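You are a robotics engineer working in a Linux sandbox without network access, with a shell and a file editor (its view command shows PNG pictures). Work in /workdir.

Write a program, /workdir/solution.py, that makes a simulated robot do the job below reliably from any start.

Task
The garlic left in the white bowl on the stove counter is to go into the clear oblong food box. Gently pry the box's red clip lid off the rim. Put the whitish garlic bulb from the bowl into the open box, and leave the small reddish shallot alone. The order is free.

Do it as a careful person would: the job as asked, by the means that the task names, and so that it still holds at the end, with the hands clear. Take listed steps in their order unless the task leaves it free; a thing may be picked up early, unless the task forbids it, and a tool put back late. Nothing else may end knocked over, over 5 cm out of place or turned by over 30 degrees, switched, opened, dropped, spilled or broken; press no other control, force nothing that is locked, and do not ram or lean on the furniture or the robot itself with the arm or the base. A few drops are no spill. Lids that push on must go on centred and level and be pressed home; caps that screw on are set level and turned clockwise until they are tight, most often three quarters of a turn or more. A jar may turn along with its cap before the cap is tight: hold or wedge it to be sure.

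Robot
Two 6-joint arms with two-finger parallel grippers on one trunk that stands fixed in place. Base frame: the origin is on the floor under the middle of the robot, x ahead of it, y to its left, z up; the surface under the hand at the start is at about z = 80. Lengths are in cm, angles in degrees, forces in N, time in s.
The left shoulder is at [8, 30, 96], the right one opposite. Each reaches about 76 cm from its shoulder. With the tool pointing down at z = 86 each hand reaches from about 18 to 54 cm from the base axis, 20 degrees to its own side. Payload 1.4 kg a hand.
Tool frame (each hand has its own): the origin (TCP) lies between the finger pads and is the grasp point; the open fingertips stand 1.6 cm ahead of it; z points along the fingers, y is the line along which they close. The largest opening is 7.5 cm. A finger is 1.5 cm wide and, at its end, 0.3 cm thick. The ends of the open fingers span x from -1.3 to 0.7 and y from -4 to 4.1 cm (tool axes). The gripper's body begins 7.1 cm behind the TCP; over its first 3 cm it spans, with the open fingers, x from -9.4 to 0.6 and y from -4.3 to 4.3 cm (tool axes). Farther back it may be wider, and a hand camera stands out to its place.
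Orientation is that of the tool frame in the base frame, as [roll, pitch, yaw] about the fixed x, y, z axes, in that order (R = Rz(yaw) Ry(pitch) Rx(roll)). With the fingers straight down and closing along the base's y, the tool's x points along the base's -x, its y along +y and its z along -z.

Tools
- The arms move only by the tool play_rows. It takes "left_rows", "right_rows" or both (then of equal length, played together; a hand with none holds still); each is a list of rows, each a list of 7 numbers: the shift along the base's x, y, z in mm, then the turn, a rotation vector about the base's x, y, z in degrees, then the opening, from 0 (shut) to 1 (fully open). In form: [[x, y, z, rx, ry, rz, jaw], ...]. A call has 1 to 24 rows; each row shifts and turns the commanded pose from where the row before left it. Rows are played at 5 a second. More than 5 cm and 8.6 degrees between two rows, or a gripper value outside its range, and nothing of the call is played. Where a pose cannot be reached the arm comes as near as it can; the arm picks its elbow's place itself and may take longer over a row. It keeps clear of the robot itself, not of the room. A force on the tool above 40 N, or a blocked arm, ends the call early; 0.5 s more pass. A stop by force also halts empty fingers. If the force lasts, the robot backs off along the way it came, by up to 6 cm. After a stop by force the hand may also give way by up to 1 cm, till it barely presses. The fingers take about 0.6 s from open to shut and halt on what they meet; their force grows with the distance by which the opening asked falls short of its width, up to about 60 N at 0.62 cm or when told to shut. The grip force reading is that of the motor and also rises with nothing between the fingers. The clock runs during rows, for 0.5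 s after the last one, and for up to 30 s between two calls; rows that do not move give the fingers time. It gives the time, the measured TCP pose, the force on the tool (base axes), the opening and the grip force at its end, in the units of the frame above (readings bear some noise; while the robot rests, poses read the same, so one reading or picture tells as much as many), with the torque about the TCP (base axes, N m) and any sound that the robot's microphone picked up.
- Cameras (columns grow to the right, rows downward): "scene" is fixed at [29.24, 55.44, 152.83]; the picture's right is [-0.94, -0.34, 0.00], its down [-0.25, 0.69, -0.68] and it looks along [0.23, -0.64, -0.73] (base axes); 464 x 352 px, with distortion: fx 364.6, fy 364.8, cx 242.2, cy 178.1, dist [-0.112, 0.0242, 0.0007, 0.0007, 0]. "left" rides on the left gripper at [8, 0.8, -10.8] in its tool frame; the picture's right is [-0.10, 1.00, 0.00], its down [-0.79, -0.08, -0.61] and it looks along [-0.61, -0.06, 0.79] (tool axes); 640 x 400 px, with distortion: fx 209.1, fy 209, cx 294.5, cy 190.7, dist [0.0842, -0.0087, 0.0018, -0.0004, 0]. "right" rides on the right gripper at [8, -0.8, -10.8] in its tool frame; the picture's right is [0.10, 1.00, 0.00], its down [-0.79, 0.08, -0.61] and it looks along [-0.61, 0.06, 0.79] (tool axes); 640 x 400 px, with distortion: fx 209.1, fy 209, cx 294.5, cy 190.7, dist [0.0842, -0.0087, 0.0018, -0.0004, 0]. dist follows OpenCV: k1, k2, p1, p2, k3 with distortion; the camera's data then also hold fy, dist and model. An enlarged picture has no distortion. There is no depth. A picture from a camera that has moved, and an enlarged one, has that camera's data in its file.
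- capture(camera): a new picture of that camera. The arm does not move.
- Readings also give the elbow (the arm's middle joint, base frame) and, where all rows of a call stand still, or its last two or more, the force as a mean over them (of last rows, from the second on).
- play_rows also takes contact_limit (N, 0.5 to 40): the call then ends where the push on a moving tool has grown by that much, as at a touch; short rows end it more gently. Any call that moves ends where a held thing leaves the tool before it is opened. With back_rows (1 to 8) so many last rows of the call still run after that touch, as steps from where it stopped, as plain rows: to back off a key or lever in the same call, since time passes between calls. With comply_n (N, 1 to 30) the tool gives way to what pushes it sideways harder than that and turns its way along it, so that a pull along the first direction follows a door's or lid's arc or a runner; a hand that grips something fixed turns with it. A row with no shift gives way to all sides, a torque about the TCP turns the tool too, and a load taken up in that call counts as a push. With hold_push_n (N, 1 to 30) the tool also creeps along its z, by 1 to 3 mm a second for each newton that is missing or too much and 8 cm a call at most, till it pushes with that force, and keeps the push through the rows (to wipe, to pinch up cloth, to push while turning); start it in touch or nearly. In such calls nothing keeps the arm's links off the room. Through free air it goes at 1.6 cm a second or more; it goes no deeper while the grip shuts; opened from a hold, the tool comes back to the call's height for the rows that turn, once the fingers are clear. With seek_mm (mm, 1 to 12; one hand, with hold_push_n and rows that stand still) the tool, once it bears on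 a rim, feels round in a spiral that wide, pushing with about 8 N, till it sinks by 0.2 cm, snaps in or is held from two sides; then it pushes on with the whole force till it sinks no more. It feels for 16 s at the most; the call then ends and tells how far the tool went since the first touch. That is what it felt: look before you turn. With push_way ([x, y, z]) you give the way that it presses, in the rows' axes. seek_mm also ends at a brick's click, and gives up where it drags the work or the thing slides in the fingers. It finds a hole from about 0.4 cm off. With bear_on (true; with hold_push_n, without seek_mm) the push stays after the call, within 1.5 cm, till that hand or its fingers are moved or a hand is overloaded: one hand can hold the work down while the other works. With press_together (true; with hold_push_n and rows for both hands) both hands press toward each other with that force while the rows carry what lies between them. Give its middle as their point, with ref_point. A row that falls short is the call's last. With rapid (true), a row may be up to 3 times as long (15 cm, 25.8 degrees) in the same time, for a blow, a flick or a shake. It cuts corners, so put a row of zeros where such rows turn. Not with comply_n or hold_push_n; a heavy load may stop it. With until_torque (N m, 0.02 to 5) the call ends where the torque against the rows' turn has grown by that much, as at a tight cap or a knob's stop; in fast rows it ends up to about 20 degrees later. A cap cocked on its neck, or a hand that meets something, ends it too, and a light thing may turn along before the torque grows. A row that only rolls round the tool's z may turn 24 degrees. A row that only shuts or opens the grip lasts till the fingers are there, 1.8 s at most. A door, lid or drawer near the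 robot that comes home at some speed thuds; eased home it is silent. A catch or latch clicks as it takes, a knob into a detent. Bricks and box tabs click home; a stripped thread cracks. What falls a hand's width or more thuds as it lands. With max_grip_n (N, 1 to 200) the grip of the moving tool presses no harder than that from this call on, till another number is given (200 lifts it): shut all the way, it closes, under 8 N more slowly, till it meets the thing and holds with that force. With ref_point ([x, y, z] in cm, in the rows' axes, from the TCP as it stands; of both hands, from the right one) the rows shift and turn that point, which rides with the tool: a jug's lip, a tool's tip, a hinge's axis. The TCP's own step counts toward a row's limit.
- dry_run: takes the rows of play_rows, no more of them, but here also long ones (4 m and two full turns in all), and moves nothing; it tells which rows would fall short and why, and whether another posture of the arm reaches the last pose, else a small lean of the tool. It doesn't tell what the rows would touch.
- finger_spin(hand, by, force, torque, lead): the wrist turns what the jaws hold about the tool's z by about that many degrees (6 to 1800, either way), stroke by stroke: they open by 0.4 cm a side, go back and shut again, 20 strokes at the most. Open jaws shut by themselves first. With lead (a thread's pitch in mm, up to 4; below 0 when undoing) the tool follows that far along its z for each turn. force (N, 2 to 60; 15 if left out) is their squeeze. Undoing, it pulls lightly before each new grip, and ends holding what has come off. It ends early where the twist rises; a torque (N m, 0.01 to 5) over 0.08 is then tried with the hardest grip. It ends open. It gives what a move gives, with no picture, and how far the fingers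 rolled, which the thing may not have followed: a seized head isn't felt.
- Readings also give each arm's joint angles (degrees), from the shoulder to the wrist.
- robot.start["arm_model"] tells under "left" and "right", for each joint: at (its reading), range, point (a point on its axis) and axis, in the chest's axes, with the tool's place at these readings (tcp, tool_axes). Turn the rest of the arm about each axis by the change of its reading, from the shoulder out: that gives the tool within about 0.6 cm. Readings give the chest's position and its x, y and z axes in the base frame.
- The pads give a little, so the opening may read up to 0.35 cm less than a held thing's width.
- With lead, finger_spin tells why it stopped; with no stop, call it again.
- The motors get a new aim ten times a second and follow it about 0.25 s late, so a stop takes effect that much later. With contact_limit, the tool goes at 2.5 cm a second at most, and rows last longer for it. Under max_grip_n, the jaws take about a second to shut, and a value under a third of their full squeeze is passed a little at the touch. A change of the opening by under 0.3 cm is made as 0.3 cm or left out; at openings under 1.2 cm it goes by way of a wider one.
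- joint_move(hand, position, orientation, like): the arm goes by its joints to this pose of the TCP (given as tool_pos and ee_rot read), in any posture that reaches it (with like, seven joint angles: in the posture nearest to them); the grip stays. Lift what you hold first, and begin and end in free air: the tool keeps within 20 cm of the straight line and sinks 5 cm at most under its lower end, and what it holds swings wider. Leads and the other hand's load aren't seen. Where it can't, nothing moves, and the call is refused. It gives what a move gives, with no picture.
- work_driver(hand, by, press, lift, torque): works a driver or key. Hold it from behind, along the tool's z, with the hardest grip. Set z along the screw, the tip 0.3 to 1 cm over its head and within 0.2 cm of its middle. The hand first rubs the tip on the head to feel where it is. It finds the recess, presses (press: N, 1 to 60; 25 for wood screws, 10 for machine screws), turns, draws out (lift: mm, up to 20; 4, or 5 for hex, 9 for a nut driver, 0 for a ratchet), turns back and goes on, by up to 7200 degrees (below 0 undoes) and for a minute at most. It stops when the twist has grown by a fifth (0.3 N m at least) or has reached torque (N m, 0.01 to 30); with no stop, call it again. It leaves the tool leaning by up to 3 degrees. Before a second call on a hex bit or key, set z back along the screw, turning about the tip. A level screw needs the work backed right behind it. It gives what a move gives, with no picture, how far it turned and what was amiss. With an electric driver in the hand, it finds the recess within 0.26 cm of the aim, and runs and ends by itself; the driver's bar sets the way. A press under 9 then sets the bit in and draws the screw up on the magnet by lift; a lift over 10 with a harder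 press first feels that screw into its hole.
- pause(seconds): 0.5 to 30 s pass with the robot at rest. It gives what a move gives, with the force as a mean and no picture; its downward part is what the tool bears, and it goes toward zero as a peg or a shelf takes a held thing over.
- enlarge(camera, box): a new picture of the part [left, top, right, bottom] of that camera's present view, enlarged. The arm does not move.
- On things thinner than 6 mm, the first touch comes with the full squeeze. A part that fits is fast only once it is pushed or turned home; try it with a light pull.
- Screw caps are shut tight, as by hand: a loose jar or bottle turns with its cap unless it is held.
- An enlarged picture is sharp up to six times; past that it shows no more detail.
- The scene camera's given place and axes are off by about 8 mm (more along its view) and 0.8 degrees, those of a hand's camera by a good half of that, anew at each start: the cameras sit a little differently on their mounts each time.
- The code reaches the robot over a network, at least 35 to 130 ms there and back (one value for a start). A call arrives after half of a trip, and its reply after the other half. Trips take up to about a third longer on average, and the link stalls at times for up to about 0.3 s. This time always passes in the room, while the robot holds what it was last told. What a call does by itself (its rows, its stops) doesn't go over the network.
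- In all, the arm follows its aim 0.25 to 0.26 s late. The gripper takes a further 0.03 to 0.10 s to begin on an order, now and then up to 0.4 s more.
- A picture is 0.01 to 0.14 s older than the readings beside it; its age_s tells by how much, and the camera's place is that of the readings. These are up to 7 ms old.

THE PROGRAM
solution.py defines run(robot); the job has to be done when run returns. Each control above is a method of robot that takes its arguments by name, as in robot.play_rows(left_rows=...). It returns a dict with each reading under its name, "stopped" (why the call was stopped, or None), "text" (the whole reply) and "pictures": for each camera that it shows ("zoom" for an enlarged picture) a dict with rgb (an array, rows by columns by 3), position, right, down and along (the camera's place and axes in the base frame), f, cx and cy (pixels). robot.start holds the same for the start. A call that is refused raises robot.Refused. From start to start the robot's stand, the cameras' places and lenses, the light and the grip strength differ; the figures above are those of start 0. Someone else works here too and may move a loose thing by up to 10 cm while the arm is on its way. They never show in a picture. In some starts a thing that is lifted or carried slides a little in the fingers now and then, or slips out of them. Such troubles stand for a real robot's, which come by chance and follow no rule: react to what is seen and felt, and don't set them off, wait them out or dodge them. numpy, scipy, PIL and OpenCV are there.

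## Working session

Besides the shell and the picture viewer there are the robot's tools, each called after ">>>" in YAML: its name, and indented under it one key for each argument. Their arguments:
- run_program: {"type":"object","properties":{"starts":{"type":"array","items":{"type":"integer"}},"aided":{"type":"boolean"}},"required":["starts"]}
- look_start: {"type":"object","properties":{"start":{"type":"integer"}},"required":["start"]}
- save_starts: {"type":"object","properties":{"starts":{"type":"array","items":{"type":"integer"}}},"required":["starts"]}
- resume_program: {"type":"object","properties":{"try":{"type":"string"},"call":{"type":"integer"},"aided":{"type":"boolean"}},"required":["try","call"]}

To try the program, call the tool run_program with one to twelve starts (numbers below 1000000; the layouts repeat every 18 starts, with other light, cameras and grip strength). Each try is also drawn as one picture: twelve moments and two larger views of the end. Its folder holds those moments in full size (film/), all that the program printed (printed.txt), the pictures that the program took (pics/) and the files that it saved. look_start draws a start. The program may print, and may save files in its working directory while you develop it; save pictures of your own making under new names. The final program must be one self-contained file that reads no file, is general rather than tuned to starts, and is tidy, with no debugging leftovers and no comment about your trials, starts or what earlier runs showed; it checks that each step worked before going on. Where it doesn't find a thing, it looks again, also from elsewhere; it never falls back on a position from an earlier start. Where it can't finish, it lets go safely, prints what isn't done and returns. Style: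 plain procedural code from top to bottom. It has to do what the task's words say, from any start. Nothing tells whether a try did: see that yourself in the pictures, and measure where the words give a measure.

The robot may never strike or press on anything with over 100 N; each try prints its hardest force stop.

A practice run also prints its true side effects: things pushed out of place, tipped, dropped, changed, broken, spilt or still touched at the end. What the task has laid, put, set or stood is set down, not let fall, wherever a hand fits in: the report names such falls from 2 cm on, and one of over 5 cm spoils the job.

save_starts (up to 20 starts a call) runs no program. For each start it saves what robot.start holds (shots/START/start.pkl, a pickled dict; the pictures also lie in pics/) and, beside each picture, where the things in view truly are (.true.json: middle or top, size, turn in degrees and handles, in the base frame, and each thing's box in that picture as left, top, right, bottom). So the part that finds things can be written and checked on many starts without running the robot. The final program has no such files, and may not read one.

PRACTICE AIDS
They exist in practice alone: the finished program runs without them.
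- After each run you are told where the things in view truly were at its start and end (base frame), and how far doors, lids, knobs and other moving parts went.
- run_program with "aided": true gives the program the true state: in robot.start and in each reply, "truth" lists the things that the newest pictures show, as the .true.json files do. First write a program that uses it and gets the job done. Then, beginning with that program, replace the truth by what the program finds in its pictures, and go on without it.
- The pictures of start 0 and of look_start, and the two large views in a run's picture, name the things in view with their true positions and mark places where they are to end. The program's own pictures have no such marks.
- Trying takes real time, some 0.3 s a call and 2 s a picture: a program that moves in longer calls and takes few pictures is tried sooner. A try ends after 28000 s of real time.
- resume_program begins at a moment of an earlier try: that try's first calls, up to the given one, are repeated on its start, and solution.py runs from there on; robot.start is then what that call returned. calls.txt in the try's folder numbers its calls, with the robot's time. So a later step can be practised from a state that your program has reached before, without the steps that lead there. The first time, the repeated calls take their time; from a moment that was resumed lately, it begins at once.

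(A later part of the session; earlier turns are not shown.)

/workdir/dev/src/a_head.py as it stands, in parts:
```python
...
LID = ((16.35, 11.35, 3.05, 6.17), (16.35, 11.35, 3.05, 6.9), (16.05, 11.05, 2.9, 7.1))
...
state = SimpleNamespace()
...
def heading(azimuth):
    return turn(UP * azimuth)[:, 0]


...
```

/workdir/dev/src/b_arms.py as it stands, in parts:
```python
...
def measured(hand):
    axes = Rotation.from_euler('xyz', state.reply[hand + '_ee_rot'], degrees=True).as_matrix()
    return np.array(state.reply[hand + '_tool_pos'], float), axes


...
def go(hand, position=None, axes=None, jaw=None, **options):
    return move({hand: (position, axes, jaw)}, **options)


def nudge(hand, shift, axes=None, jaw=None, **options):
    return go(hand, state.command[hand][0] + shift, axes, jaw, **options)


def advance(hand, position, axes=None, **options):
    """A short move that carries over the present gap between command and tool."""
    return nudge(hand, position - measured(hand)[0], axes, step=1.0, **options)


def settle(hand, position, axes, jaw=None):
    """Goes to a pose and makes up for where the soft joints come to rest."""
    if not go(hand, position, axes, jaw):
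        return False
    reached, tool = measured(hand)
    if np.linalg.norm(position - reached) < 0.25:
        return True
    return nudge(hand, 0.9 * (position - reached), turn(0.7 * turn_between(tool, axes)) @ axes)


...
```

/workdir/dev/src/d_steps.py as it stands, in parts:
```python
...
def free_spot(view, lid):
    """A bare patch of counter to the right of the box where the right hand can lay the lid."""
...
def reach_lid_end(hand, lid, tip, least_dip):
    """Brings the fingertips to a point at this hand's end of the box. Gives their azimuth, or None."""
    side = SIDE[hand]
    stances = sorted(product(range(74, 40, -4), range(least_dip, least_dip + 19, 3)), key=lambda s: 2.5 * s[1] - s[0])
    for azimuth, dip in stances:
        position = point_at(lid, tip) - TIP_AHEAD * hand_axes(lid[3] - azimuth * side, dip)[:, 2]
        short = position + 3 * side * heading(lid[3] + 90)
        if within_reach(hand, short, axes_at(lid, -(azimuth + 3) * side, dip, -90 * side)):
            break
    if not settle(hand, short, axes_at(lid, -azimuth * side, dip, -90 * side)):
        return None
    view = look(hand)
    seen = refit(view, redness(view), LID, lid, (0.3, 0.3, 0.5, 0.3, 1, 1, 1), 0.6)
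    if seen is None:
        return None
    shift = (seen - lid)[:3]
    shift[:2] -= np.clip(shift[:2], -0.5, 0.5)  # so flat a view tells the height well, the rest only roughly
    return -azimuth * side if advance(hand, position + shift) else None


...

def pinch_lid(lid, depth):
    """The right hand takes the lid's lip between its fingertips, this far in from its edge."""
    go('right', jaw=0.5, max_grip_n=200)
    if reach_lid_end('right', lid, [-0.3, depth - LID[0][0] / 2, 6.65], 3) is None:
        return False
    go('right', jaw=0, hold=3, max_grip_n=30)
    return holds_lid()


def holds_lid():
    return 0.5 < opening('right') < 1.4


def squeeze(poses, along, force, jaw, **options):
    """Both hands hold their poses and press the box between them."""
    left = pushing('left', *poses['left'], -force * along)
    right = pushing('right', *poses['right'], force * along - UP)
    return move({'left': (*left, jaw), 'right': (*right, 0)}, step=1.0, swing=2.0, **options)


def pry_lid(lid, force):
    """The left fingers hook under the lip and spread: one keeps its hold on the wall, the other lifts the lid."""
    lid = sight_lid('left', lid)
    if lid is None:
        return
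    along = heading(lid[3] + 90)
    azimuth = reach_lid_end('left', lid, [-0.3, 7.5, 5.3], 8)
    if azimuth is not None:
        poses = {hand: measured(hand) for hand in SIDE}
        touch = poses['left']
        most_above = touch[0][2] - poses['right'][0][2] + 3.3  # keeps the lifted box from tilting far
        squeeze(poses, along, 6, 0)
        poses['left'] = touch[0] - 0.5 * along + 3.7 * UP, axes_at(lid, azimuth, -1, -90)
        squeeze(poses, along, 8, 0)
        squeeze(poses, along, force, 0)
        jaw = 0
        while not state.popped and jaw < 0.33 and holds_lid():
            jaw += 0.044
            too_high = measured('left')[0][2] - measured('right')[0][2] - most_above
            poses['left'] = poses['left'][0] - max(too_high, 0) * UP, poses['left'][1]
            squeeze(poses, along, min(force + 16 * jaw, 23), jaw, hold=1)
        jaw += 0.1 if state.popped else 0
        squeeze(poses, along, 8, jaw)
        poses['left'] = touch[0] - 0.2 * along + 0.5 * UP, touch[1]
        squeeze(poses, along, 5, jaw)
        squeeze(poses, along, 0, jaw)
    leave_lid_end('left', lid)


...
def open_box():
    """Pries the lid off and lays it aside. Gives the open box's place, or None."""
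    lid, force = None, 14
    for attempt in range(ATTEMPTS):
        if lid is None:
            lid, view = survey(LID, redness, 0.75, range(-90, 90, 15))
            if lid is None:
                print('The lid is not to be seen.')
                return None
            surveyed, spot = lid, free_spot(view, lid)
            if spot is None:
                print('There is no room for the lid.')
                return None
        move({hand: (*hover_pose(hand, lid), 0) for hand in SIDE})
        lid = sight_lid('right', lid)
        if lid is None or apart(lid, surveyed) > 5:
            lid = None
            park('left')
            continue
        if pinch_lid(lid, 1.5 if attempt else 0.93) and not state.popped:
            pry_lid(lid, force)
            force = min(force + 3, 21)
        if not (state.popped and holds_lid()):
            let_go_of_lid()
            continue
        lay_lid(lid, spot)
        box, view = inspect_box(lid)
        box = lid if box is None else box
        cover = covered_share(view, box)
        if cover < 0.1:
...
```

```bash
cd /workdir; cat dev/src/c_vision.py; cat dev/mk.sh; ls dev
```

```text
# ---------------------------------------------------------------- pictures

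def look(hand):
    reply = state.robot.capture(camera=hand)
    view = dict(reply['pictures'][hand])
    view['pivot'] = measured(hand)[0]
    view['opening'] = opening(hand)
    return view


def log_colours(view, blur):
    return np.moveaxis(np.log(cv2.GaussianBlur(view['rgb'].astype(float), (0, 0), blur) + 12), -1, 0)


def without_gripper(view, image):
    rows, columns = np.indices(image.shape)
    below_tips = (rows - view['cy']) / view['f'] + 0.16
    aside = np.abs(columns - view['cx']) / view['f']
    hidden = (below_tips > 0) & (aside < 0.06 + view['opening'] / 26 + 0.6 * below_tips)
    return np.where(hidden, np.nan, image)


def redness(view):
    red, green, blue = np.moveaxis(view['rgb'].astype(float), -1, 0)
    return without_gripper(view, np.clip((red - (green + blue) / 2) / 150, 0, 1.3))


def paleness(view):
    """High on white china and clear plastic, near zero on the brownish counter."""
    red, green, blue = log_colours(view, 0.7)
    pale = np.clip(((green + blue) / 2 - red) * 5, -1.5, 1.5) + green * 0.8
    return without_gripper(view, np.clip(pale - np.median(pale[:len(pale) // 5]), -0.4, 1.5))


def pinkness(view):
    """High on the garlic's light, faintly pink skin; low on neutral or dim things and on red ones like the shallot."""
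    red, green, blue = log_colours(view, 1.2)
    tint, light = red + 0.5 * blue - 1.5 * green, red - np.median(red[:len(red) // 5])
    pink = np.clip(np.minimum((tint - np.median(tint)) * 7 + light, light * 3 + 0.3), -0.5, 2)
    reddish = red - green - np.median(red - green) > 0.25
    return without_gripper(view, np.where(reddish, -0.5, pink))


def outline_points(shape, per_corner=9):
    points = []
    for length, width, radius, height in shape:
        for quarter, (side_x, side_y) in enumerate(((1, 1), (-1, 1), (-1, -1), (1, -1))):
            for angle in np.radians(np.linspace(0, 90, per_corner) + 90 * quarter):
                points.append([side_x * (width / 2 - radius) + radius * np.cos(angle),
                               side_y * (length / 2 - radius) + radius * np.sin(angle), height])
    return np.array(points)


def placed(points, places):
    """The points of a thing at each of the places."""
    yaw = np.radians(places[..., 3:4])
    x, y, z = points.T
    turned = [np.cos(yaw) * x - np.sin(yaw) * y, np.sin(yaw) * x + np.cos(yaw) * y, z + 0 * yaw]
    return np.stack(turned, -1) + places[..., None, :3]


def project(view, points, lean):
    """Undistorted pixels from the picture's centre."""
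    seen = (points - view['pivot']) @ turn(lean) + view['pivot'] - view['position']
    seen = seen @ np.array([view['right'], view['down'], view['along']]).T
    return seen[..., :2] / np.maximum(seen[..., 2:], 1.0) * view['f']


def sample(view, image, flat):
    """The image's values at undistorted pixels; NaN outside it."""
    x, y = flat[..., 0] / view['f'], flat[..., 1] / view['f']
    k1, k2, p1, p2 = view['dist'][:4]
    square = np.minimum(x * x + y * y, 4)
    scale = 1 + k1 * square + k2 * square ** 2
    column = view['cx'] + view['f'] * (x * scale + 2 * p1 * x * y + p2 * (square + 2 * x * x))
    row = view['cy'] + view['fy'] * (y * scale + p1 * (square + 2 * y * y) + 2 * p2 * x * y)
    return map_coordinates(image, [row, column], order=1, cval=np.nan)


def search(view, image, shape, near, radius, step, yaws=(0,)):
    """Places round a guess, best first, by how much the image within the outline exceeds that round it."""
    line = np.arange(-(radius // step), radius // step + 1) * step
    shifts = [(x, y, 0, yaw, 0, 0, 0) for x in line for y in line for yaw in yaws if np.hypot(x, y) <= radius]
    places = near + np.array(shifts)
    flat = project(view, placed(outline_points(shape, 4), places), near[4:]).astype(np.float32)
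    angles = np.linspace(0, 2 * np.pi, 16, endpoint=False)
    farthest = np.argmax(flat @ np.array([np.cos(angles), np.sin(angles)], np.float32), axis=1)
    corners = np.take_along_axis(flat, farthest[..., None], axis=1)
    sides = np.roll(corners, 1, axis=1) - corners
    rim = np.concatenate([corners + sides * part for part in (0.17, 0.5, 0.83)], axis=1)
    weights = np.tile(np.linalg.norm(sides, axis=2), 3)
    weights /= weights.sum(axis=1, keepdims=True)
    middle = (rim * weights[..., None]).sum(axis=1, keepdims=True)
    core, inner, outer = (sample(view, image, middle + (rim - middle) * scale) for scale in (0.4, 0.8, 1.3))
    contrast = (core + inner) / 2 - outer
    weights *= np.isfinite(contrast)
    weights /= np.maximum(weights.sum(axis=1, keepdims=True), 0.7)
    contrast = np.nan_to_num(contrast)
    mean = (contrast * weights).sum(axis=1)
    scores = mean - 0.5 * np.sqrt(((contrast - mean[:, None]) ** 2 * weights).sum(axis=1))
    order = np.argsort(-scores)
    return places[order], scores[order]


def fit(view, image, shape, guess, spread):
    """Pulls the thing's silhouette onto the image's edges. Gives the place and the share that lies on an edge."""
    points, spread, place = outline_points(shape), np.array(spread, float), guess
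    for reach in (20, 12, 8, 5, 3, 3):
        flat = project(view, placed(points, place), place[4:])
        hull = cv2.convexHull(flat.astype(np.float32), returnPoints=False)[:, 0]
        sides = flat[np.roll(hull, -1)] - flat[hull]
        lengths = np.linalg.norm(sides, axis=1)
        stations = (np.arange(120) + 0.5) / 120 * lengths.sum()
        side = np.searchsorted(np.cumsum(lengths), stations)
        left_over = ((np.cumsum(lengths)[side] - stations) / lengths[side])[:, None]
        outward = sides[side, ::-1] * [1, -1] / lengths[side, None]

        def silhouette(candidate):
            corners = project(view, placed(points, candidate), candidate[4:])
            return corners[hull[side]] * left_over + corners[np.roll(hull, -1)[side]] * (1 - left_over)

        now = silhouette(place)
        offsets = np.arange(-reach - 2, reach + 2.01, 0.5)
        across = sample(view, image, now[:, None] + outward[:, None] * offsets[:, None])
        drop = (across[:, :-8] + across[:, 2:-6] - across[:, 6:-2] - across[:, 8:]) / 2
        drop += (across[:, 3:-5] - across[:, 5:-3]) / 4
        offsets = offsets[4:-4]
        visible = np.isfinite(drop[:, len(offsets) // 2])
        drop = np.nan_to_num(drop)
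        best = np.argmax(drop * (1 - 0.5 * (offsets / reach) ** 2), axis=1)
        sharp = visible & (drop[np.arange(len(best)), best] > 0.17)
        if sharp.sum() < 15:
            return place, 0.0
        edge = now + outward * offsets[best, None]

        def gaps(candidate):
            return ((silhouette(candidate) - edge) * outward).sum(axis=1)[sharp]

        def misfit(candidate):
            gap = gaps(candidate) / max(0.7, reach / 4)
            return np.r_[0.7 * np.sign(gap) * np.sqrt(np.log1p(gap ** 2)), (candidate - guess) / spread]

        place = least_squares(misfit, place, x_scale=spread, max_nfev=15).x
    return place, (np.abs(gaps(place)) < 1.5).sum() / max(visible.sum(), 70)


def best_fit(view, image, shape, guesses, spread, least):
    """The best plausible place that the guesses lead to, or None where less than the least share fits."""
    best, best_share = None, least
    for guess in guesses:
        place, share = fit(view, image, shape, guess, spread)
        plausible = abs(place[2] - COUNTER) < 6.5 and np.linalg.norm(place[4:]) < (25 if shape is LID else 14)
        if plausible and share > best_share:
            best, best_share = place, share
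        if best_share > 0.9:
            break
    return best


def find(view, image, shape, near, radius, least, yaws=(0,)):
    """The thing's place within the radius round a guess, or None."""
    places, _ = search(view, image, shape, near, radius, 1.5, yaws)
    guesses = [near]
    while len(places) and len(guesses) < 5:
        guesses.append(places[0])
        places = places[np.linalg.norm(places[:, :2] - places[0, :2], axis=1) > 3]
    guesses += [raised(guesses[1], 2.5), raised(guesses[1], -2.5)]
    return best_fit(view, image, shape, guesses, (4, 4, 1, 8, 3, 3, 1), least)


def refit(view, image, shape, place, spread, least):
    """A known thing's place from a new pose, in which the arm errs differently, or None if it is no longer there."""
    seen = best_fit(view, image, shape, [raised(place, height) for height in (0, 1.5, -1.5)], spread, least)
    return None if seen is None or apart(seen, place) > 3 else seen


def look_at(hand, point, height, most=84, azimuth=None):
    """Takes a picture of a point from this height over it, as steeply as the arm can reach."""
    azimuth = bearing(hand, point) if azimuth is None else azimuth
    for dip in range(most, 30, -3):
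        axes, sight = hand_axes(azimuth, dip), hand_axes(azimuth, dip - 12)[:, 2]
        mount = axes @ CAMERA_MOUNT
        position = point + sight * (height + mount[2]) / sight[2] - mount
        if within_reach(hand, position, axes):
            break
    travel(hand, position, axes)
    return look(hand)


#!/bin/bash
cd /workdir/dev/src; cat a_head.py b_arms.py c_vision.py d_steps.py "$@" > /workdir/solution.py; python -m pyflakes /workdir/solution.py 2>/dev/null; python -c "import ast;ast.parse(open('/workdir/solution.py').read())"
clean_v2.py
fitk.py
ld.py
lib.py
mk.sh
mont.py
pry.py
src
src_v1
t1.py
t10.py
t2.py
t3.py
t4.py
t5.py
t6.py
t7.pkl
t7.py
t8.py
t9.py
t_find.py
t_gar.py
t_path.py
v.py
vis.py
```

```bash
cd /workdir; cat dev/src/shim.py; ls runs | tail -14; cat dev/pry.py
```

```text
# ======== dev shim (not part of the final program)
import pickle as _pk, sys as _sys
np.set_printoptions(precision=1, suppress=True, linewidth=170)
_T={}; _P=[]; _NAME={LID:'food box lid',BOX:'food box',BOWL:'serving bowl',GARLIC:'garlic bulb'}; _LOG=[]
def _log(*a): _LOG.append(' '.join(str(x) for x in a))
def _who():
    f=_sys._getframe(2); o=[]
    while f and len(o)<1:
        n=f.f_code.co_name
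        if n not in('go','nudge','advance','settle','look_at','squeeze','find','rise','travel') and not n.startswith(('_','<')): o.append(n)
        f=f.f_back
    return '<'.join(o)
def _tr(n):
    t=_T.get(n); return np.array(t['centre']) if t else np.full(3,np.nan)
def _brief():
    return ' '.join(f"{k}{_tr(n)}y{_T.get(n,{}).get('yaw')}t{_T.get(n,{}).get('tilt')}" for k,n in(('B','food box'),('L','food box lid')))+f" G{_tr('garlic bulb')}"
class _R:
    def __init__(s,r): s.r=r; s.start=r.start; s.Refused=r.Refused
    def __getattr__(s,n):
        def _call(**k):
            o=getattr(s.r,n)(**k)
            for t in o.get('truth',[]) or []: _T[t['name']]=t
            return o
        return _call
_look,_find,_fit,_move,_search,_run,_refit=look,find,fit,move,search,run,refit
def _look2(h):
    v=_look(h); _P.append((f'{len(_P)}{_who()}',h,v,{k:x for k,x in state.reply.items() if k not in('pictures','truth')},dict(_T))); _log('look',_P[-1][0],h); return v
_sh=[]
def _fit2(v,im,shape,*a):
    p,s=_fit(v,im,shape,*a); _sh.append(round(float(s),2))
    return p,s
def _refit2(v,im,shape,*a):
    _sh.clear(); p=_refit(v,im,shape,*a); _log('  fit',_NAME[shape],*((None,) if p is None else (p-np.r_[_tr(_NAME[shape])[:2],80,0,0,0,0],'d',(p-a[0])[:3])),_sh); return p
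refit=_refit2
def _find2(v,im,shape,*a):
    _sh.clear(); p=_find(v,im,shape,*a); _log('  find',_NAME[shape],None if p is None else p-np.r_[np.nan_to_num(_tr(_NAME[shape])[:2]),80,0,0,0,0],_sh); return p
def _search2(v,im,shape,*a):
    P,S=_search(v,im,shape,*a)
    if shape==GARLIC: _log('  garlic',P[0,:2]-np.nan_to_num(_tr('garlic bulb')[:2]),'from centre',P[0,:2]-a[0][:2],round(float(S[0]),2))
    return P,S
def _move2(g,*a,**k):
    ok=_move(g,*a,**k); r=state.reply
    why='' if ok else ' STOP '+str(r['stopped'] or [l for l in r['text'].split('\n') if 'reach' in l])[:150]
    _log(f"{r['time']:.1f}",_who(),*[f"{h[0]}{measured(h)[0]} o{opening(h)} F{np.array(r[h+'_wrist_force'])}" for h in g],r.get('heard') or '',_brief(),why)
    if why: print(f"{r['time']:.0f}",_who(),why[:110])
    if r.get('heard'): print(f"{r['time']:.0f}",_who(),r['heard'],opening('left'))
    return ok
look,find,fit,move,search=_look2,_find2,_fit2,_move2,_search2
def run(robot):
    for t in robot.start.get('truth',[]) or []: _T[t['name']]=t
    try: _run(_R(robot))
    finally:
        _pk.dump(_P,open('pics.pkl','wb')); open('log.txt','w').write('\n'.join(_LOG)+'\n'); print('t',state.reply['time'],'looks',len(_P))
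027_start21
028_start18
028_start19
028_start23
029_start26
029_start27
029_start28
029_start29
029_start30
029_start31
029_start32
029_start33
030_start31
030_start32
import sys,re,glob,numpy as np
for f in sorted(glob.glob(f'runs/{sys.argv[1]}/log.txt')):
    L=[l for l in open(f) if ' pry_lid' in l]; o=[]; seq=[]; prev=-9
    for l in L:
        t=float(l.split()[0])
        if t-prev>6: seq.append([])
        prev=t; v=[np.array(x.split(),float) for x in re.findall(r'\[([^\]]*)\]',l)]
        seq[-1].append((v[0],v[1],v[2],v[3],float(re.search(r' o([\d.]+)',l)[1]),re.findall(r't(\d+|None)',l)[-1],'pop' in l))
    for s in seq:
        k=next((i for i,x in enumerate(s) if x[6]),None); e=s[k if k is not None else -4]
        print(f.split('/')[1],'POP' if k is not None else '---',f'o{e[4]:.2f} tilt {s[0][5]} {s[1][5]} {s[2][5]} ->{e[5]}  dzL {s[1][0][2]-s[0][0][2]:.1f} {s[2][0][2]-s[0][0][2]:.1f} {e[0][2]-s[0][0][2]:.1f} dzR {s[2][2][2]-s[0][2][2]:.1f} {e[2][2]-s[0][2][2]:.1f} F {e[1][1]:.0f}')
```

```bash
cd /workdir; grep -n -v -e '^look' runs/030_start31/log.txt | sed -n 1,75p | cut -c1-230
```

```text
1:1.2 run l[39.4 29.9 96.8] o0.0 F[-1.5  0.2 -1.7] r[ 39.7 -30.   95.9] o0.0 F[-3.  -0.5 -3.9]  B[ 46.5 -11.   83.4]y-90.0t0 L[ 46.5 -11.   86.6]y-90.0t0 G[63.5  6.4 83.5] 
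2:2.4 survey r[ 42.9 -26.3 101.2] o0.0 F[-8.8 -1.7 -5.1]  B[ 46.5 -11.   83.4]y-90.0t0 L[ 46.5 -11.   86.6]y-90.0t0 G[63.5  6.4 83.5] 
4:  find serving bowl [-0.7 -0.3 -0.5  1.3 -0.8 -6.2  0.1] [0.89, 0.93]
5:3.5 survey r[ 42.9 -26.3 101.2] o0.0 F[-4.4 -2.1 -2.8]  B[ 46.5 -11.   83.4]y-90.0t0 L[ 46.5 -11.   86.6]y-90.0t0 G[63.5  6.4 83.5] 
7:  find food box lid [ 0.6  0.1 -0.5  0.5 -1.  -7.7  0. ] [0.0, 1.0]
8:7.4 open_box l[42.2  2.  94.6] o0.0 F[0.  1.4 4.3] r[ 42.2 -23.9  94.3] o0.0 F[-3.8  4.6  0.4]  B[ 46.5 -11.   83.4]y-90.0t0 L[ 46.5 -11.   86.6]y-90.0t0 G[63.5  6.4 83.5] 
9:8.2 sight_lid r[ 42.2 -23.9  94.3] o0.0 F[-1.   1.7  1.8]  B[ 46.5 -11.   83.4]y-90.0t0 L[ 46.5 -11.   86.6]y-90.0t0 G[63.5  6.4 83.5] 
11:  find food box lid [ 2.   0.5  0.3  0.5 -3.6 -6.1  0.1] [1.0]
12:9.4 pinch_lid r[ 42.2 -23.9  94.2] o3.81 F[-1.2  1.8  0.4]  B[ 46.5 -11.   83.4]y-90.0t0 L[ 46.5 -11.   86.6]y-90.0t0 G[63.5  6.4 83.5] 
13:10.9 reach_lid_end r[ 47.7 -22.4  87. ] o3.81 F[-4.5 -0.6  3.3]  B[ 46.5 -11.   83.4]y-90.0t0 L[ 46.5 -11.   86.6]y-90.0t0 G[63.5  6.4 83.5] 
15:  fit food box lid [ 2.2  0.3 -0.3  0.5 -0.6 -3.1  0.3] d [ 0.2 -0.2 -0.6] [1.0]
16:12.4 reach_lid_end r[ 47.9 -19.3  86.8] o3.81 F[ 0.4 -1.2 -0.3]  B[46.7 -8.6 83.4]y-91.0t0 L[46.7 -8.6 86.6]y-91.0t0 G[63.5  6.4 83.5] 
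17:16.1 pinch_lid r[ 47.8 -19.3  86.7] o0.0 F[-0.8 -1.   1.1]  B[46.7 -8.5 83.4]y-91.0t0 L[46.7 -8.5 86.6]y-91.0t0 G[63.5  6.4 83.5] 
18:17.5 let_go_of_lid r[ 47.8 -19.3  86.7] o2.19 F[-0.4 -1.2  0.7]  B[46.7 -8.5 83.4]y-91.0t0 L[46.7 -8.5 86.6]y-91.0t0 G[63.5  6.4 83.5] 
19:18.9 let_go_of_lid r[ 46.5 -22.6  86. ] o2.19 F[ 2.5  0.9 -3.3]  B[46.7 -8.5 83.4]y-91.0t0 L[46.7 -8.5 86.6]y-91.0t0 G[63.5  6.4 83.5] 
20:20.3 let_go_of_lid r[ 46.7 -22.9  93.1] o2.19 F[ 2.2 -0.5 -1.9]  B[46.7 -8.5 83.4]y-91.0t0 L[46.7 -8.5 86.6]y-91.0t0 G[63.5  6.4 83.5] 
21:21.5 open_box l[43.2  2.3 95.1] o0.0 F[-4.   0.   1.3] r[ 43.6 -23.4  94.8] o0.0 F[-2.8  4.1  0.3]  B[46.7 -8.5 83.4]y-91.0t0 L[46.7 -8.5 86.6]y-91.0t0 G[63.5  6.4 83.5] 
22:22.3 sight_lid r[ 43.6 -23.4  94.8] o0.0 F[-2.4  2.7  1.7]  B[46.7 -8.5 83.4]y-91.0t0 L[46.7 -8.5 86.6]y-91.0t0 G[63.5  6.4 83.5] 
24:  find food box lid [ 1.9  0.5  0.   0.5 -3.4 -6.   0.1] [1.0]
25:23.5 pinch_lid r[ 43.5 -23.4  94.8] o3.81 F[-3.1  3.5  0.5]  B[46.7 -8.5 83.4]y-91.0t0 L[46.7 -8.5 86.6]y-91.0t0 G[63.5  6.4 83.5] 
26:25.0 reach_lid_end r[ 48.  -19.2  86.8] o3.81 F[-5.9 -1.2  4. ]  B[46.7 -8.5 83.4]y-91.0t0 L[46.7 -8.5 86.6]y-91.0t0 G[63.5  6.4 83.5] 
28:  fit food box lid [ 2.2  0.3 -0.7  0.5 -0.1 -3.1  0.4] d [ 0.4 -0.1 -0.7] [1.0]
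29:26.6 reach_lid_end r[ 47.9 -16.4  86.5] o3.81 F[-1.1 -1.2  3.2]  B[46.7 -6.3 83.4]y-93.0t0 L[46.7 -6.3 86.6]y-93.0t0 G[63.5  6.4 83.5] 
30:29.2 pinch_lid r[ 47.9 -16.4  86.3] o0.84 F[ 0.6 -1.   0.1]  B[46.7 -6.4 83.9]y-93.0t5 L[46.7 -6.1 87.2]y-93.0t5 G[63.5  6.4 83.5] 
31:30.0 sight_lid l[43.9  4.7 94.9] o0.0 F[ 1.8 -1.  -0.7]  B[46.7 -6.4 83.9]y-93.0t5 L[46.7 -6.1 87.2]y-93.0t5 G[63.5  6.4 83.5] 
33:  find food box lid [ 1.3  0.9 -0.9 -3.4  5.3 -3.8  0.1] [1.0]
34:31.6 reach_lid_end l[48.   6.4 85.1] o0.0 F[-3.3  0.5  3.4]  B[46.7 -6.4 83.9]y-93.0t4 L[46.7 -6.1 87.2]y-93.0t4 G[63.5  6.4 83.5] 
35:32.4 reach_lid_end l[48.3  6.8 85.6] o0.0 F[-2.  -0.6  8.6]  B[46.7 -6.4 83.9]y-93.0t4 L[46.7 -6.1 87.2]y-93.0t4 G[63.5  6.4 83.5] 
37:  fit food box lid [ 1.1  0.8 -1.1 -3.3  4.6 -3.4  0.3] d [-0.1 -0.1 -0.2] [0.99]
38:34.0 reach_lid_end l[48.   4.  85.2] o0.0 F[ 0.8 -0.7  7.4]  B[46.7 -6.4 83.9]y-93.0t4 L[46.7 -6.2 87.2]y-93.0t4 G[63.5  6.4 83.5] 
39:35.2 pry_lid l[47.7  3.5 85.4] o0.0 F[ 0.6  4.  -1.1] r[ 47.7 -15.9  86.3] o0.86 F[-0.7 -3.6  1.1]  B[46.5 -5.9 83.9]y-93.0t4 L[46.5 -5.7 87.2]y-93.0t4 G[63.5  6.4 83.5] 
40:36.6 pry_lid l[47.8  3.4 89.3] o0.0 F[ 2.8  7.2 -0.1] r[ 47.7 -16.   86.3] o0.89 F[-2.8 -6.8  2.8]  B[46.6 -5.4 86. ]y-92.0t10 L[46.5 -5.9 89.2]y-92.0t10 G[63.5  6.4 83.5] 
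41:37.7 pry_lid l[47.7  3.3 89.4] o0.0 F[ 2.  12.8  1.2] r[ 47.6 -15.9  86.3] o0.89 F[ -2.1 -12.8   2. ]  B[46.5 -5.4 86.1]y-92.0t10 L[46.5 -5.9 89.3]y-92.0t10 G[63.5  6.4 83.5] 
42:38.7 pry_lid l[47.6  3.1 89.1] o0.38 F[-0.6 12.9  4.2] r[ 47.7 -15.9  86.4] o0.89 F[ -0.8 -14.2   0.7] pop B[46.6 -5.5 86. ]y-91.0t10 L[46.6 -6.  89.3]y-93.0t10 G[63.5  6.4 83.5] 
43:39.8 pry_lid l[47.8  3.3 89. ] o1.08 F[-3.5  8.2  4.9] r[ 47.8 -16.   86.2] o0.89 F[-1.9 -6.4  1.1]  B[46.7 -5.6 85.7]y-92.0t9 L[46.6 -6.  89.2]y-93.0t11 G[63.5  6.4 83.5] 
44:41.2 pry_lid l[47.6  3.4 85.6] o1.11 F[ 1.5  2.1 -2.5] r[ 47.7 -16.1  86.2] o0.86 F[ 0.4 -4.7  1.2]  B[46.6 -6.2 83.9]y-92.0t4 L[46.6 -6.  88.4]y-93.0t5 G[63.5  6.4 83.5] 
45:42.2 pry_lid l[47.8  3.7 85.3] o1.08 F[ 1.1 -0.9 -1.6] r[ 47.8 -16.2  86.2] o0.86 F[-0.2 -0.6 -0.4]  B[46.5 -6.  83.4]y-92.0t0 L[46.6 -6.  88.4]y-93.0t5 G[63.5  6.4 83.5] 
46:43.5 leave_lid_end l[48.2  7.7 86.2] o1.08 F[-0.5 -0.1 -0.4]  B[46.5 -6.  83.4]y-92.0t0 L[46.6 -6.  88.4]y-93.0t5 G[63.5  6.4 83.5] 
47:44.9 leave_lid_end l[43.7  8.1 93.6] o1.08 F[ 1.9 -1.  -4.1]  B[46.5 -6.  83.4]y-92.0t0 L[46.6 -6.  88.4]y-93.0t5 G[63.5  6.4 83.5] 
48:46.3 lay_lid r[ 47.8 -16.2  89.2] o0.86 F[ 3.3 -0.4 -4.9]  B[46.5 -6.  83.4]y-92.0t0 L[46.6 -6.  91.3]y-93.0t5 G[63.5  6.4 83.5] 
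49:48.1 lay_lid r[ 47.7 -18.9  95. ] o0.86 F[ 4.5 -2.1 -3. ]  B[46.5 -6.  83.4]y-92.0t0 L[47.2 -8.9 94.1]y-93.0t7 G[63.5  6.4 83.5] 
50:50.9 lay_lid r[ 43.7 -39.6  94.8] o0.84 F[ 1.4 -0.5  0. ]  B[46.5 -6.  83.4]y-92.0t0 L[ 46.3 -32.2  90.5]y-114.0t22 G[63.5  6.4 83.5] 
51:54.6 lay_lid r[ 43.7 -39.9  82.6] o0.97 F[-0.9  3.   2.5]  B[46.5 -6.  83.4]y-92.0t0 L[ 47.  -31.8  80.9]y-116.0t3 G[63.5  6.4 83.5] 
52:56.0 let_go_of_lid r[ 43.7 -39.9  82.7] o2.27 F[-1.2  0.4  1.6]  B[46.5 -6.  83.4]y-92.0t0 L[ 47.  -31.8  80.7]y-116.0t1 G[63.5  6.4 83.5] 
53:57.7 let_go_of_lid r[ 41.5 -42.6  83.7] o2.27 F[-0.8  4.9  2.6]  B[46.5 -6.  83.4]y-92.0t0 L[ 46.9 -31.7  80.5]y-117.0t0 G[63.5  6.4 83.5] 
54:59.1 let_go_of_lid r[ 41.2 -42.8  92.3] o2.27 F[ 1.4  1.  -1.7]  B[46.5 -6.  83.4]y-92.0t0 L[ 46.9 -31.7  80.5]y-117.0t0 G[63.5  6.4 83.5] 
55:62.5 inspect_box r[45.6 -9.6 99.5] o2.27 F[-6.3 -3.  -2.7]  B[46.5 -6.  83.4]y-92.0t0 L[ 46.9 -31.7  80.5]y-117.0t0 G[63.5  6.4 83.5] 
57:  find food box [ 0.3 -0.5 -0.8 -2.7  2.6 -5.8 -0.2] [0.54, 1.0]
58:65.0 park r[ 38.4 -29.9  99.7] o2.27 F[-0.7  0.1 -1.5]  B[46.5 -6.  83.4]y-92.0t0 L[ 46.9 -31.7  80.5]y-117.0t0 G[63.5  6.4 83.5] 
59:66.0 sight_bowl l[43.7  8.  93.6] o0.0 F[ 2.9  0.1 -0.7]  B[46.5 -6.  83.4]y-92.0t0 L[ 46.9 -31.7  80.5]y-117.0t0 G[63.5  6.4 83.5] 
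60:69.0 sight_bowl l[ 43.8  14.  100.8] o0.0 F[ 1.2  0.  -2.2]  B[46.5 -6.  83.4]y-92.0t0 L[ 46.9 -31.7  80.5]y-117.0t0 G[63.5  6.4 83.5] 
62:  find serving bowl [ 0.   0.7  0.1  1.5  0.1 -2.5  0. ] [0.95]
63:70.9 sight_bowl l[55.6 10.  98.4] o0.0 F[-10.    4.3  -5. ]  B[46.5 -6.  83.4]y-92.0t0 L[ 46.9 -31.7  80.5]y-117.0t0 G[63.5  6.4 83.5] 
65:  find serving bowl [ 0.4  0.9 -0.   1.4  0.6 -2.4  0. ] [0.99]
66:  garlic [0.4 0.9] from centre [0. 0.] 0.38
67:72.3 take_from_bowl l[59.9  8.6 92.3] o6.35 F[-12.    3.7  -2.8]  B[46.5 -6.  83.4]y-92.0t0 L[ 46.9 -31.7  80.5]y-117.0t0 G[63.5  6.4 83.5] 
68:73.2 take_from_bowl l[60.4  8.7 92.2] o6.35 F[-1.4  0.2  0.9]  B[46.5 -6.  83.4]y-92.0t0 L[ 46.9 -31.7  80.5]y-117.0t0 G[63.5  6.4 83.5] 
70:  fit serving bowl [ 0.7  0.7 -0.1  1.1  0.2 -3.7  0.3] d [ 0.2 -0.2 -0.1] [0.99]
71:76.3 grip_garlic l[64.   7.  82.8] o6.35 F[-14.7   6.   -0.3]  B[46.5 -6.  83.4]y-92.0t0 L[ 46.9 -31.7  80.5]y-117.0t0 G[63.5  6.4 83.5] 
72:79.3 grip_garlic l[64.2  7.  82.9] o4.02 F[-1.5 -0.2  1.1]  B[46.5 -6.  83.4]y-92.0t0 L[ 46.9 -31.7  80.5]y-117.0t0 G[63.7  6.9 83.5] 
73:81.4 grip_garlic l[60.2  8.5 90.4] o4.02 F[-1.2  0.4 -3.3]  B[46.5 -6.  83.4]y-92.0t0 L[ 46.9 -31.7  80.5]y-117.0t0 G[59.8  8.5 91. ] 
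74:84.0 sight_box l[41.   6.4 91.3] o4.02 F[ 6.2 -2.8  0.6]  B[46.5 -6.  83.4]y-92.0t0 L[ 46.9 -31.7  80.5]y-117.0t0 G[40.6  6.5 92. ] 
76:  find food box [ 1.  -0.2  0.  -1.4 -1.7 -2.7  0.3] [0.86, 0.86, 0.86, 0.42, 0.33, 0.89, 0.37]
77:86.9 set_garlic_down l[47.9 -6.1 91.7] o4.02 F[-1.2 -0.1 -0.7]  B[46.5 -6.  83.4]y-92.0t0 L[ 46.9 -31.7  80.5]y-117.0t0 G[47.4 -6.3 92.1] 
79:  fit food box [ 0.9  0.4  0.2 -1.2 -0.2 -2.4  0.2] d [-0.2  0.6  0.1] [0.9, 0.9, 0.9]
80:88.2 set_garlic_down l[47.9 -5.8 89.9] o4.02 F[ 0.  -0.5  0.2]  B[46.5 -6.  83.4]y-92.0t0 L[ 46.9 -31.7  80.5]y-117.0t0 G[47.3 -6.2 90.3] 
81:90.7 set_garlic_down l[48.2 -5.8 82.5] o4.02 F[-2.8  1.4  2.4]  B[46.5 -6.  83.4]y-92.0t0 L[ 46.9 -31.7  80.5]y-117.0t0 G[47.6 -6.  82.6] 
82:92.1 release_garlic l[48.3 -5.8 82.5] o5.13 F[-1.2  0.4  1.2]  B[46.5 -6.  83.4]y-92.0t0 L[ 46.9 -31.7  80.5]y-117.0t0 G[47.6 -6.  82.5] 
83:94.3 release_garlic l[48.2 -6.2 92.5] o5.13 F[-4.4  5.7 -2.8]  B[46.5 -6.  83.4]y-92.0t0 L[ 46.9 -31.7  80.5]y-117.0t0 G[47.6 -6.  82.5] 
84:97.5 park l[38.  30.  99.4] o5.13 F[ 1.2 -0.4 -2.1]  B[46.5 -6.  83.4]y-92.0t0 L[ 46.9 -31.7  80.5]y-117.0t0 G[47.6 -6.  82.5] 
85:99.9 inspect_box r[45.  -8.  98.9] o2.27 F[3.1 1.  3.8]  B[46.5 -6.  83.4]y-92.0t0 L[ 46.9 -31.7  80.5]y-117.0t0 G[47.6 -6.  82.5] 
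87:  find food box [ 0.2 -0.7 -1.  -2.3  2.9 -6.4  0. ] [1.0]
88:102.3 park r[ 38.5 -29.9  99.4] o2.27 F[4.8 0.8 0.8]  B[46.5 -6.  83.4]y-92.0t0 L[ 46.9 -31.7  80.5]y-117.0t0 G[47.6 -6.  82.5] 
89:  garlic [-0.3 -0.7] from centre [0.6 0. ] 0.6
```

```bash
cd /workdir; python dev/pry.py '0[23]*'
```

```text
021_start3 POP o1.04 tilt 1 7 7 ->6  dzL 2.0 2.3 2.3 dzR 0.2 0.2 F 16
022_start0 POP o0.42 tilt 0 11 12 ->12  dzL 2.9 3.0 3.1 dzR 0.1 0.0 F 14
022_start1 POP o0.41 tilt 0 8 10 ->11  dzL 2.3 2.5 2.7 dzR 0.0 -0.1 F 13
022_start4 POP o0.41 tilt 0 10 12 ->13  dzL 2.8 3.3 3.5 dzR 0.2 0.2 F 14
022_start5 POP o0.40 tilt 0 12 13 ->13  dzL 3.0 3.3 3.4 dzR 0.0 -0.1 F 14
022_start7 POP o1.96 tilt 0 10 9 ->13  dzL 2.7 2.9 3.0 dzR -0.1 -0.2 F 18
022_start8 POP o0.41 tilt 0 8 11 ->12  dzL 2.5 2.9 2.9 dzR 0.0 0.0 F 13
023_start17 POP o0.40 tilt 2 8 9 ->9  dzL 2.5 2.8 2.9 dzR 0.2 0.2 F 13
023_start2 POP o0.39 tilt 0 9 11 ->11  dzL 2.4 2.7 2.8 dzR 0.1 0.1 F 15
023_start5 POP o0.40 tilt 0 10 11 ->12  dzL 2.7 2.9 3.0 dzR 0.0 0.0 F 13
024_start18 POP o1.95 tilt 1 13 13 ->15  dzL 3.4 3.4 3.6 dzR -0.1 -0.3 F 17
024_start19 POP o0.40 tilt 3 6 7 ->7  dzL 2.5 3.0 3.0 dzR 0.2 0.2 F 14
024_start20 POP o0.38 tilt 1 10 13 ->14  dzL 2.7 3.1 3.2 dzR -0.3 -0.4 F 15
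024_start21 POP o0.39 tilt 0 12 14 ->16  dzL 3.1 3.4 3.5 dzR 0.2 0.1 F 12
024_start22 POP o0.41 tilt 1 12 14 ->14  dzL 3.2 3.5 3.7 dzR -0.3 -0.2 F 14
024_start23 POP o1.01 tilt 3 8 8 ->7  dzL 2.4 2.6 2.7 dzR -0.1 -0.2 F 16
026_start21 --- o2.55 tilt 0 14 18 ->24  dzL 3.4 3.9 5.1 dzR -0.5 -1.0 F 15
026_start21 POP o0.39 tilt 0 13 15 ->18  dzL 3.2 3.6 3.8 dzR -0.4 -0.4 F 14
026_start22 POP o0.41 tilt 1 8 11 ->10  dzL 2.5 2.9 3.0 dzR -0.1 0.0 F 14
026_start24 POP o1.61 tilt 3 8 8 ->7  dzL 3.1 3.2 3.1 dzR 0.2 0.1 F 16
027_start18 POP o1.34 tilt 0 12 14 ->12  dzL 3.2 3.4 3.0 dzR 0.0 0.0 F 16
027_start19 POP o0.40 tilt 2 7 7 ->7  dzL 2.7 2.8 2.9 dzR 0.3 0.2 F 14
027_start20 POP o0.38 tilt 1 10 12 ->13  dzL 2.5 2.9 3.0 dzR -0.2 -0.2 F 15
027_start21 POP o1.26 tilt 0 14 16 ->16  dzL 3.4 3.8 2.9 dzR -0.3 -0.5 F 14
028_start18 POP o1.33 tilt 1 11 13 ->10  dzL 3.0 3.4 2.7 dzR 0.1 0.0 F 16
028_start19 POP o1.36 tilt 3 8 9 ->8  dzL 2.6 3.0 3.1 dzR 0.1 0.0 F 15
028_start23 POP o1.27 tilt 2 8 7 ->6  dzL 2.3 2.4 2.4 dzR 0.1 0.1 F 16
030_start31 POP o0.38 tilt 4 10 10 ->10  dzL 3.9 4.0 3.7 dzR 0.0 0.1 F 13
030_start32 --- o2.67 tilt 1 12 13 ->14  dzL 3.1 3.2 2.5 dzR 0.1 -0.5 F 19
030_start32 POP o0.45 tilt 2 4 4 ->6  dzL 2.0 2.0 2.2 dzR 0.3 0.2 F 18
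```

```bash
cd /workdir; cp -r dev/src dev/src_v2; python - <<'E'
import re
p='dev/src/b_arms.py'; s=open(p).read()
old=s[s.index("def advance("):s.index("def settle(")]
new='''def advance(hand, position, axes=None, step=1.0):
    """A short move that carries over the present gap between command and tool."""
    return nudge(hand, position - measured(hand)[0], axes, step=step)


'''
s=s.replace(old,new); open(p,'w').write(s)
p='dev/src/d_steps.py'; s=open(p).read()
s=s.replace("return -azimuth * side if advance(hand, position + shift) else None","return -azimuth * side if advance(hand, position + shift, step=0.5) else None")
old=s[s.index("def pinch_lid("):s.index("def holds_lid(")]
new='''def pinch_lid(lid, depth):
    """The right hand takes the lid's lip between its fingertips. Gives how far in from the edge they went, or None."""
    go('right', jaw=0.5, max_grip_n=200)
    if reach_lid_end('right', lid, [-0.3, depth - LID[0][0] / 2, 6.65], 3) is None:
        return None
    for deeper in range(3):
        if deeper:
            go('right', jaw=0.5, hold=1, max_grip_n=200)
            nudge('right', heading(lid[3] + 90), step=0.3)
        go('right', jaw=0, hold=3, max_grip_n=30)
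        if holds_lid():
            return depth + deeper
    return None


def draw_back(lid, home, depth):
    """Reaching in pushes the light box along; this draws it back to where it first stood. Gives the lid's place."""
    along = heading(lid[3] + 90)
    adrift = np.clip((lid - home)[:3] @ along, 0, 4)
    nudge('right', -(depth + adrift) * along, step=0.5)
    return np.r_[lid[:3] - adrift * along, lid[3:]]


'''
s=s.replace(old,new)
s=s.replace("reach_lid_end('left', lid, [-0.3, 7.5, 5.3], 8)","reach_lid_end('left', lid, [-0.3, 7.5, 5.3], 12)")
s=s.replace("min(force + 16 * jaw, 23)","min(force + 24 * jaw, 23)")
s=s.replace("lid, force = None, 14","lid, force = None, 15")
s=s.replace("surveyed, spot = lid, free_spot(view, lid)","surveyed, home, spot = lid, None, free_spot(view, lid)")
old=s[s.index("        if pinch_lid(lid, 1.5 if attempt"):s.index("            force = min(force + 3")]
new='''        home = lid if home is None else home
        depth = pinch_lid(lid, 1.3 if attempt else 0.93)
        if depth is not None and not state.popped:
            lid = draw_back(lid, home, depth)
            pry_lid(lid, force)
'''
s=s.replace(old,new)
open(p,'w').write(s)
E
grep -n "advance(" dev/src/*.py; dev/mk.sh shim.py
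```

```text
dev/src/b_arms.py:109:def advance(hand, position, axes=None, step=1.0):
dev/src/d_steps.py:77:    return -azimuth * side if advance(hand, position + shift, step=0.5) else None
dev/src/d_steps.py:258:    advance('left', centre - 0.7 * UP, steepest('left', centre, azimuth, most, garlic))
dev/src/d_steps.py:363:    advance('left', np.r_[down[:2], measured('left')[0][2] - 1.5])
dev/src/d_steps.py:365:        advance('left', down, steepest('left', down, box[3] - 15, 54, box))
```

>>> run_program:
  starts: [31,32,22,21]
  aided: true

```text
start 31: the program ran to its end; ended at 135 s after 91 calls; force stops 0; side effects: tub0 was pushed out of place; picture: runs/031_start31/film.png
truly, at the start (base frame, cm): food box middle [46.5, -11.0, 83.4], turned -90.0 degrees; garlic bulb middle [63.5, 6.4, 83.5], turned -90.0 degrees; shallot middle [42.5, 25.0, 81.7], turned -90.0 degrees; tomato sauce bottle middle [58.0, 31.2, 91.8], turned -90.0 degrees; food box lid middle [46.5, -11.0, 86.6], turned -90.0 degrees; sugar jar middle [63.0, 20.5, 90.7], turned -90.0 degrees; annatto oil bottle middle [66.0, -33.5, 91.8], turned -90.0 degrees; sugar jar lid middle [63.0, 20.5, 100.5], turned -90.0 degrees; stock powder jar middle [69.0, 35.8, 91.2], turned -90.0 degrees; pan lid middle [66.5, -13.6, 85.6], turned -90.0 degrees; brown plate middle [66.5, -13.6, 81.7], turned -90.0 degrees; stock powder jar lid middle [69.0, 35.8, 101.5], turned -90.0 degrees; serving bowl middle [63.5, 6.4, 83.6], turned -90.0 degrees; hob right zone button middle [60.0, 64.0, 86.0], slid to -0.0 (shut 0.0, open 0.2); salt jar middle [81.0, -39.3, 89.9], turned -90.0 degrees; salt jar lid middle [81.0, -39.3, 99.0], turned -90.0 degrees
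truly, at the end (base frame, cm): food box middle [46.9, -5.3, 83.4], turned -93.0 degrees; garlic bulb middle [47.2, -4.9, 82.5], turned -86.0 degrees; food box lid middle [47.1, -28.6, 80.5], turned -117.0 degrees; tomato sauce bottle middle [58.0, 31.2, 91.8], turned -90.0 degrees; sugar jar lid middle [63.0, 20.5, 100.5], turned -90.0 degrees; sugar jar middle [63.0, 20.5, 90.7], turned -90.0 degrees; annatto oil bottle middle [66.0, -33.5, 91.8], turned -90.0 degrees; stock powder jar lid middle [69.0, 35.8, 101.5], turned -90.0 degrees; stock powder jar middle [69.0, 35.8, 91.2], turned -90.0 degrees; pan lid middle [66.5, -13.6, 85.6], turned -90.0 degrees; brown plate middle [66.5, -13.6, 81.7], turned -90.0 degrees; serving bowl middle [63.5, 6.4, 83.6], turned -90.0 degrees; salt jar lid middle [81.0, -39.3, 99.0], turned -90.0 degrees
truly, parts that move: hob right zone button slides from 0 (shut) to 2 (open) mm: -0 at the start, -0 to -0 on the way, -0 at the end
70 pry_lid pop 1.32
Done: the lid is off and the garlic lies in the box.
t 134.5 looks 18

start 32: the program ran to its end; ended at 96 s after 68 calls; force stops 0; side effects: none; picture: runs/031_start32/film.png
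truly, at the start (base frame, cm): food box middle [51.5, -11.0, 83.4], turned -90.0 degrees; garlic bulb middle [68.5, 6.4, 83.5], turned -90.0 degrees; shallot middle [47.5, 25.0, 81.7], turned -90.0 degrees; food box lid middle [51.5, -11.0, 86.6], turned -90.0 degrees; tomato sauce bottle middle [63.0, 31.2, 91.8], turned -90.0 degrees; sugar jar middle [68.0, 20.5, 90.7], turned -90.0 degrees; annatto oil bottle middle [71.0, -33.5, 91.8], turned -90.0 degrees; sugar jar lid middle [68.0, 20.5, 100.5], turned -90.0 degrees; stock powder jar middle [74.0, 35.8, 91.2], turned -90.0 degrees; pan lid middle [71.5, -13.6, 85.6], turned -90.0 degrees; brown plate middle [71.5, -13.6, 81.7], turned -90.0 degrees; stock powder jar lid middle [74.0, 35.8, 101.5], turned -90.0 degrees; serving bowl middle [68.5, 6.4, 83.6], turned -90.0 degrees; hob right zone button middle [65.0, 64.0, 86.0], slid to -0.0 (shut 0.0, open 0.2)
truly, at the end (base frame, cm): food box middle [50.7, -10.4, 83.4], turned -85.0 degrees; garlic bulb middle [50.4, -10.6, 82.5], turned -82.0 degrees; food box lid middle [49.0, -31.4, 80.5], turned -101.0 degrees; tomato sauce bottle middle [63.0, 31.2, 91.8], turned -90.0 degrees; sugar jar lid middle [68.0, 20.5, 100.5], turned -90.0 degrees; sugar jar middle [68.0, 20.5, 90.7], turned -90.0 degrees; annatto oil bottle middle [71.0, -33.5, 91.8], turned -90.0 degrees; stock powder jar lid middle [74.0, 35.8, 101.5], turned -90.0 degrees; stock powder jar middle [74.0, 35.8, 91.2], turned -90.0 degrees; pan lid middle [71.5, -13.6, 85.6], turned -90.0 degrees; brown plate middle [71.5, -13.6, 81.7], turned -90.0 degrees; serving bowl middle [68.5, 6.4, 83.6], turned -89.0 degrees
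truly, parts that move: hob right zone button slides from 0 (shut) to 2 (open) mm: -0 at the start, -0 to -0 on the way, -0 at the end
33 pry_lid pop 2.02
Done: the lid is off and the garlic lies in the box.
t 95.7 looks 13

start 22: the program ran to its end; ended at 153 s after 105 calls; force stops 0; side effects: none; picture: runs/031_start22/film.png
truly, at the start (base frame, cm): food box middle [46.5, -11.0, 83.4], turned -90.0 degrees; garlic bulb middle [63.5, 6.4, 83.5], turned -90.0 degrees; shallot middle [42.5, 25.0, 81.7], turned -90.0 degrees; tomato sauce bottle middle [58.0, 31.2, 91.8], turned -90.0 degrees; food box lid middle [46.5, -11.0, 86.6], turned -90.0 degrees; sugar jar middle [63.0, 20.5, 90.7], turned -90.0 degrees; annatto oil bottle middle [66.0, -33.5, 91.8], turned -90.0 degrees; sugar jar lid middle [63.0, 20.5, 100.5], turned -90.0 degrees; stock powder jar middle [69.0, 35.8, 91.2], turned -90.0 degrees; pan lid middle [66.5, -13.6, 85.6], turned -90.0 degrees; brown plate middle [66.5, -13.6, 81.7], turned -90.0 degrees; stock powder jar lid middle [69.0, 35.8, 101.5], turned -90.0 degrees; serving bowl middle [63.5, 6.4, 83.6], turned -90.0 degrees; hob right zone button middle [60.0, 64.0, 86.0], slid to -0.0 (shut 0.0, open 0.2); salt jar middle [81.0, -39.3, 89.9], turned -90.0 degrees; cooking wine bottle middle [83.0, 36.5, 92.3], turned -90.0 degrees
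truly, at the end (base frame, cm): food box middle [46.8, -11.1, 83.4], turned -87.0 degrees; garlic bulb middle [47.2, -11.0, 82.5], turned -14.0 degrees; shallot middle [42.5, 25.0, 81.7], turned -90.0 degrees; food box lid middle [45.5, -32.1, 80.5], turned -111.0 degrees; tomato sauce bottle middle [58.0, 31.2, 91.8], turned -90.0 degrees; sugar jar lid middle [63.0, 20.5, 100.5], turned -90.0 degrees; sugar jar middle [63.0, 20.5, 90.7], turned -90.0 degrees; annatto oil bottle middle [66.0, -33.5, 91.8], turned -90.0 degrees; stock powder jar lid middle [69.0, 35.8, 101.5], turned -90.0 degrees; stock powder jar middle [69.0, 35.8, 91.2], turned -90.0 degrees; pan lid middle [66.5, -13.6, 85.6], turned -90.0 degrees; brown plate middle [66.5, -13.6, 81.7], turned -90.0 degrees; serving bowl middle [63.4, 6.5, 83.6], turned -88.0 degrees; salt jar lid middle [81.0, -39.3, 99.0], turned -90.0 degrees; salt jar middle [81.0, -39.3, 89.9], turned -90.0 degrees
truly, parts that move: hob right zone button slides from 0 (shut) to 2 (open) mm: -0 at the start, -0 to -0 on the way, -0 at the end
27 pry_lid pop 0.41
72 sight_box  STOP stopped in row 6 (left hand): the held thing left the tool; the commanded pose is now the measured one
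The garlic slipped out of the fingers.
99 grip_garlic  STOP stopped in row 8 (left hand): the held thing left the tool; the commanded pose is now the measured one
Done: the lid is off and the garlic lies in the box.
t 152.5 looks 26

start 21: the program ran to its end; ended at 96 s after 66 calls; force stops 0; side effects: none; picture: runs/031_start21/film.png
truly, at the start (base frame, cm): food box middle [51.5, -6.0, 83.4], turned -90.0 degrees; garlic bulb middle [68.5, 11.4, 83.5], turned -90.0 degrees; shallot middle [47.5, 30.0, 81.7], turned -90.0 degrees; tomato sauce bottle middle [63.0, 36.2, 91.8], turned -90.0 degrees; food box lid middle [51.5, -6.0, 86.6], turned -90.0 degrees; sugar jar middle [68.0, 25.5, 90.7], turned -90.0 degrees; sugar jar lid middle [68.0, 25.5, 100.5], turned -90.0 degrees; annatto oil bottle middle [71.0, -28.5, 91.8], turned -90.0 degrees; serving bowl middle [68.5, 11.4, 83.6], turned -90.0 degrees; stock powder jar middle [74.0, 40.8, 91.2], turned -90.0 degrees; pan lid middle [71.5, -8.6, 85.6], turned -90.0 degrees; brown plate middle [71.5, -8.6, 81.7], turned -90.0 degrees
truly, at the end (base frame, cm): food box middle [51.2, -6.0, 83.4], turned -92.0 degrees; garlic bulb middle [52.2, -6.5, 82.5], turned -85.0 degrees; shallot middle [47.5, 30.0, 81.7], turned -90.0 degrees; food box lid middle [53.3, -27.1, 80.5], turned -118.0 degrees; tomato sauce bottle middle [63.0, 36.2, 91.8], turned -90.0 degrees; sugar jar lid middle [68.0, 25.5, 100.5], turned -90.0 degrees; sugar jar middle [68.0, 25.5, 90.7], turned -90.0 degrees; annatto oil bottle middle [71.0, -28.5, 91.8], turned -90.0 degrees; stock powder jar lid middle [74.0, 40.8, 101.5], turned -90.0 degrees; stock powder jar middle [74.0, 40.8, 91.2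], turned -90.0 degrees; serving bowl middle [68.5, 11.4, 83.6], turned -90.0 degrees; pan lid middle [71.5, -8.6, 85.6], turned -90.0 degrees; brown plate middle [71.5, -8.6, 81.7], turned -90.0 degrees
32 pry_lid pop 1.29
Done: the lid is off and the garlic lies in the box.
t 96.1 looks 13
```

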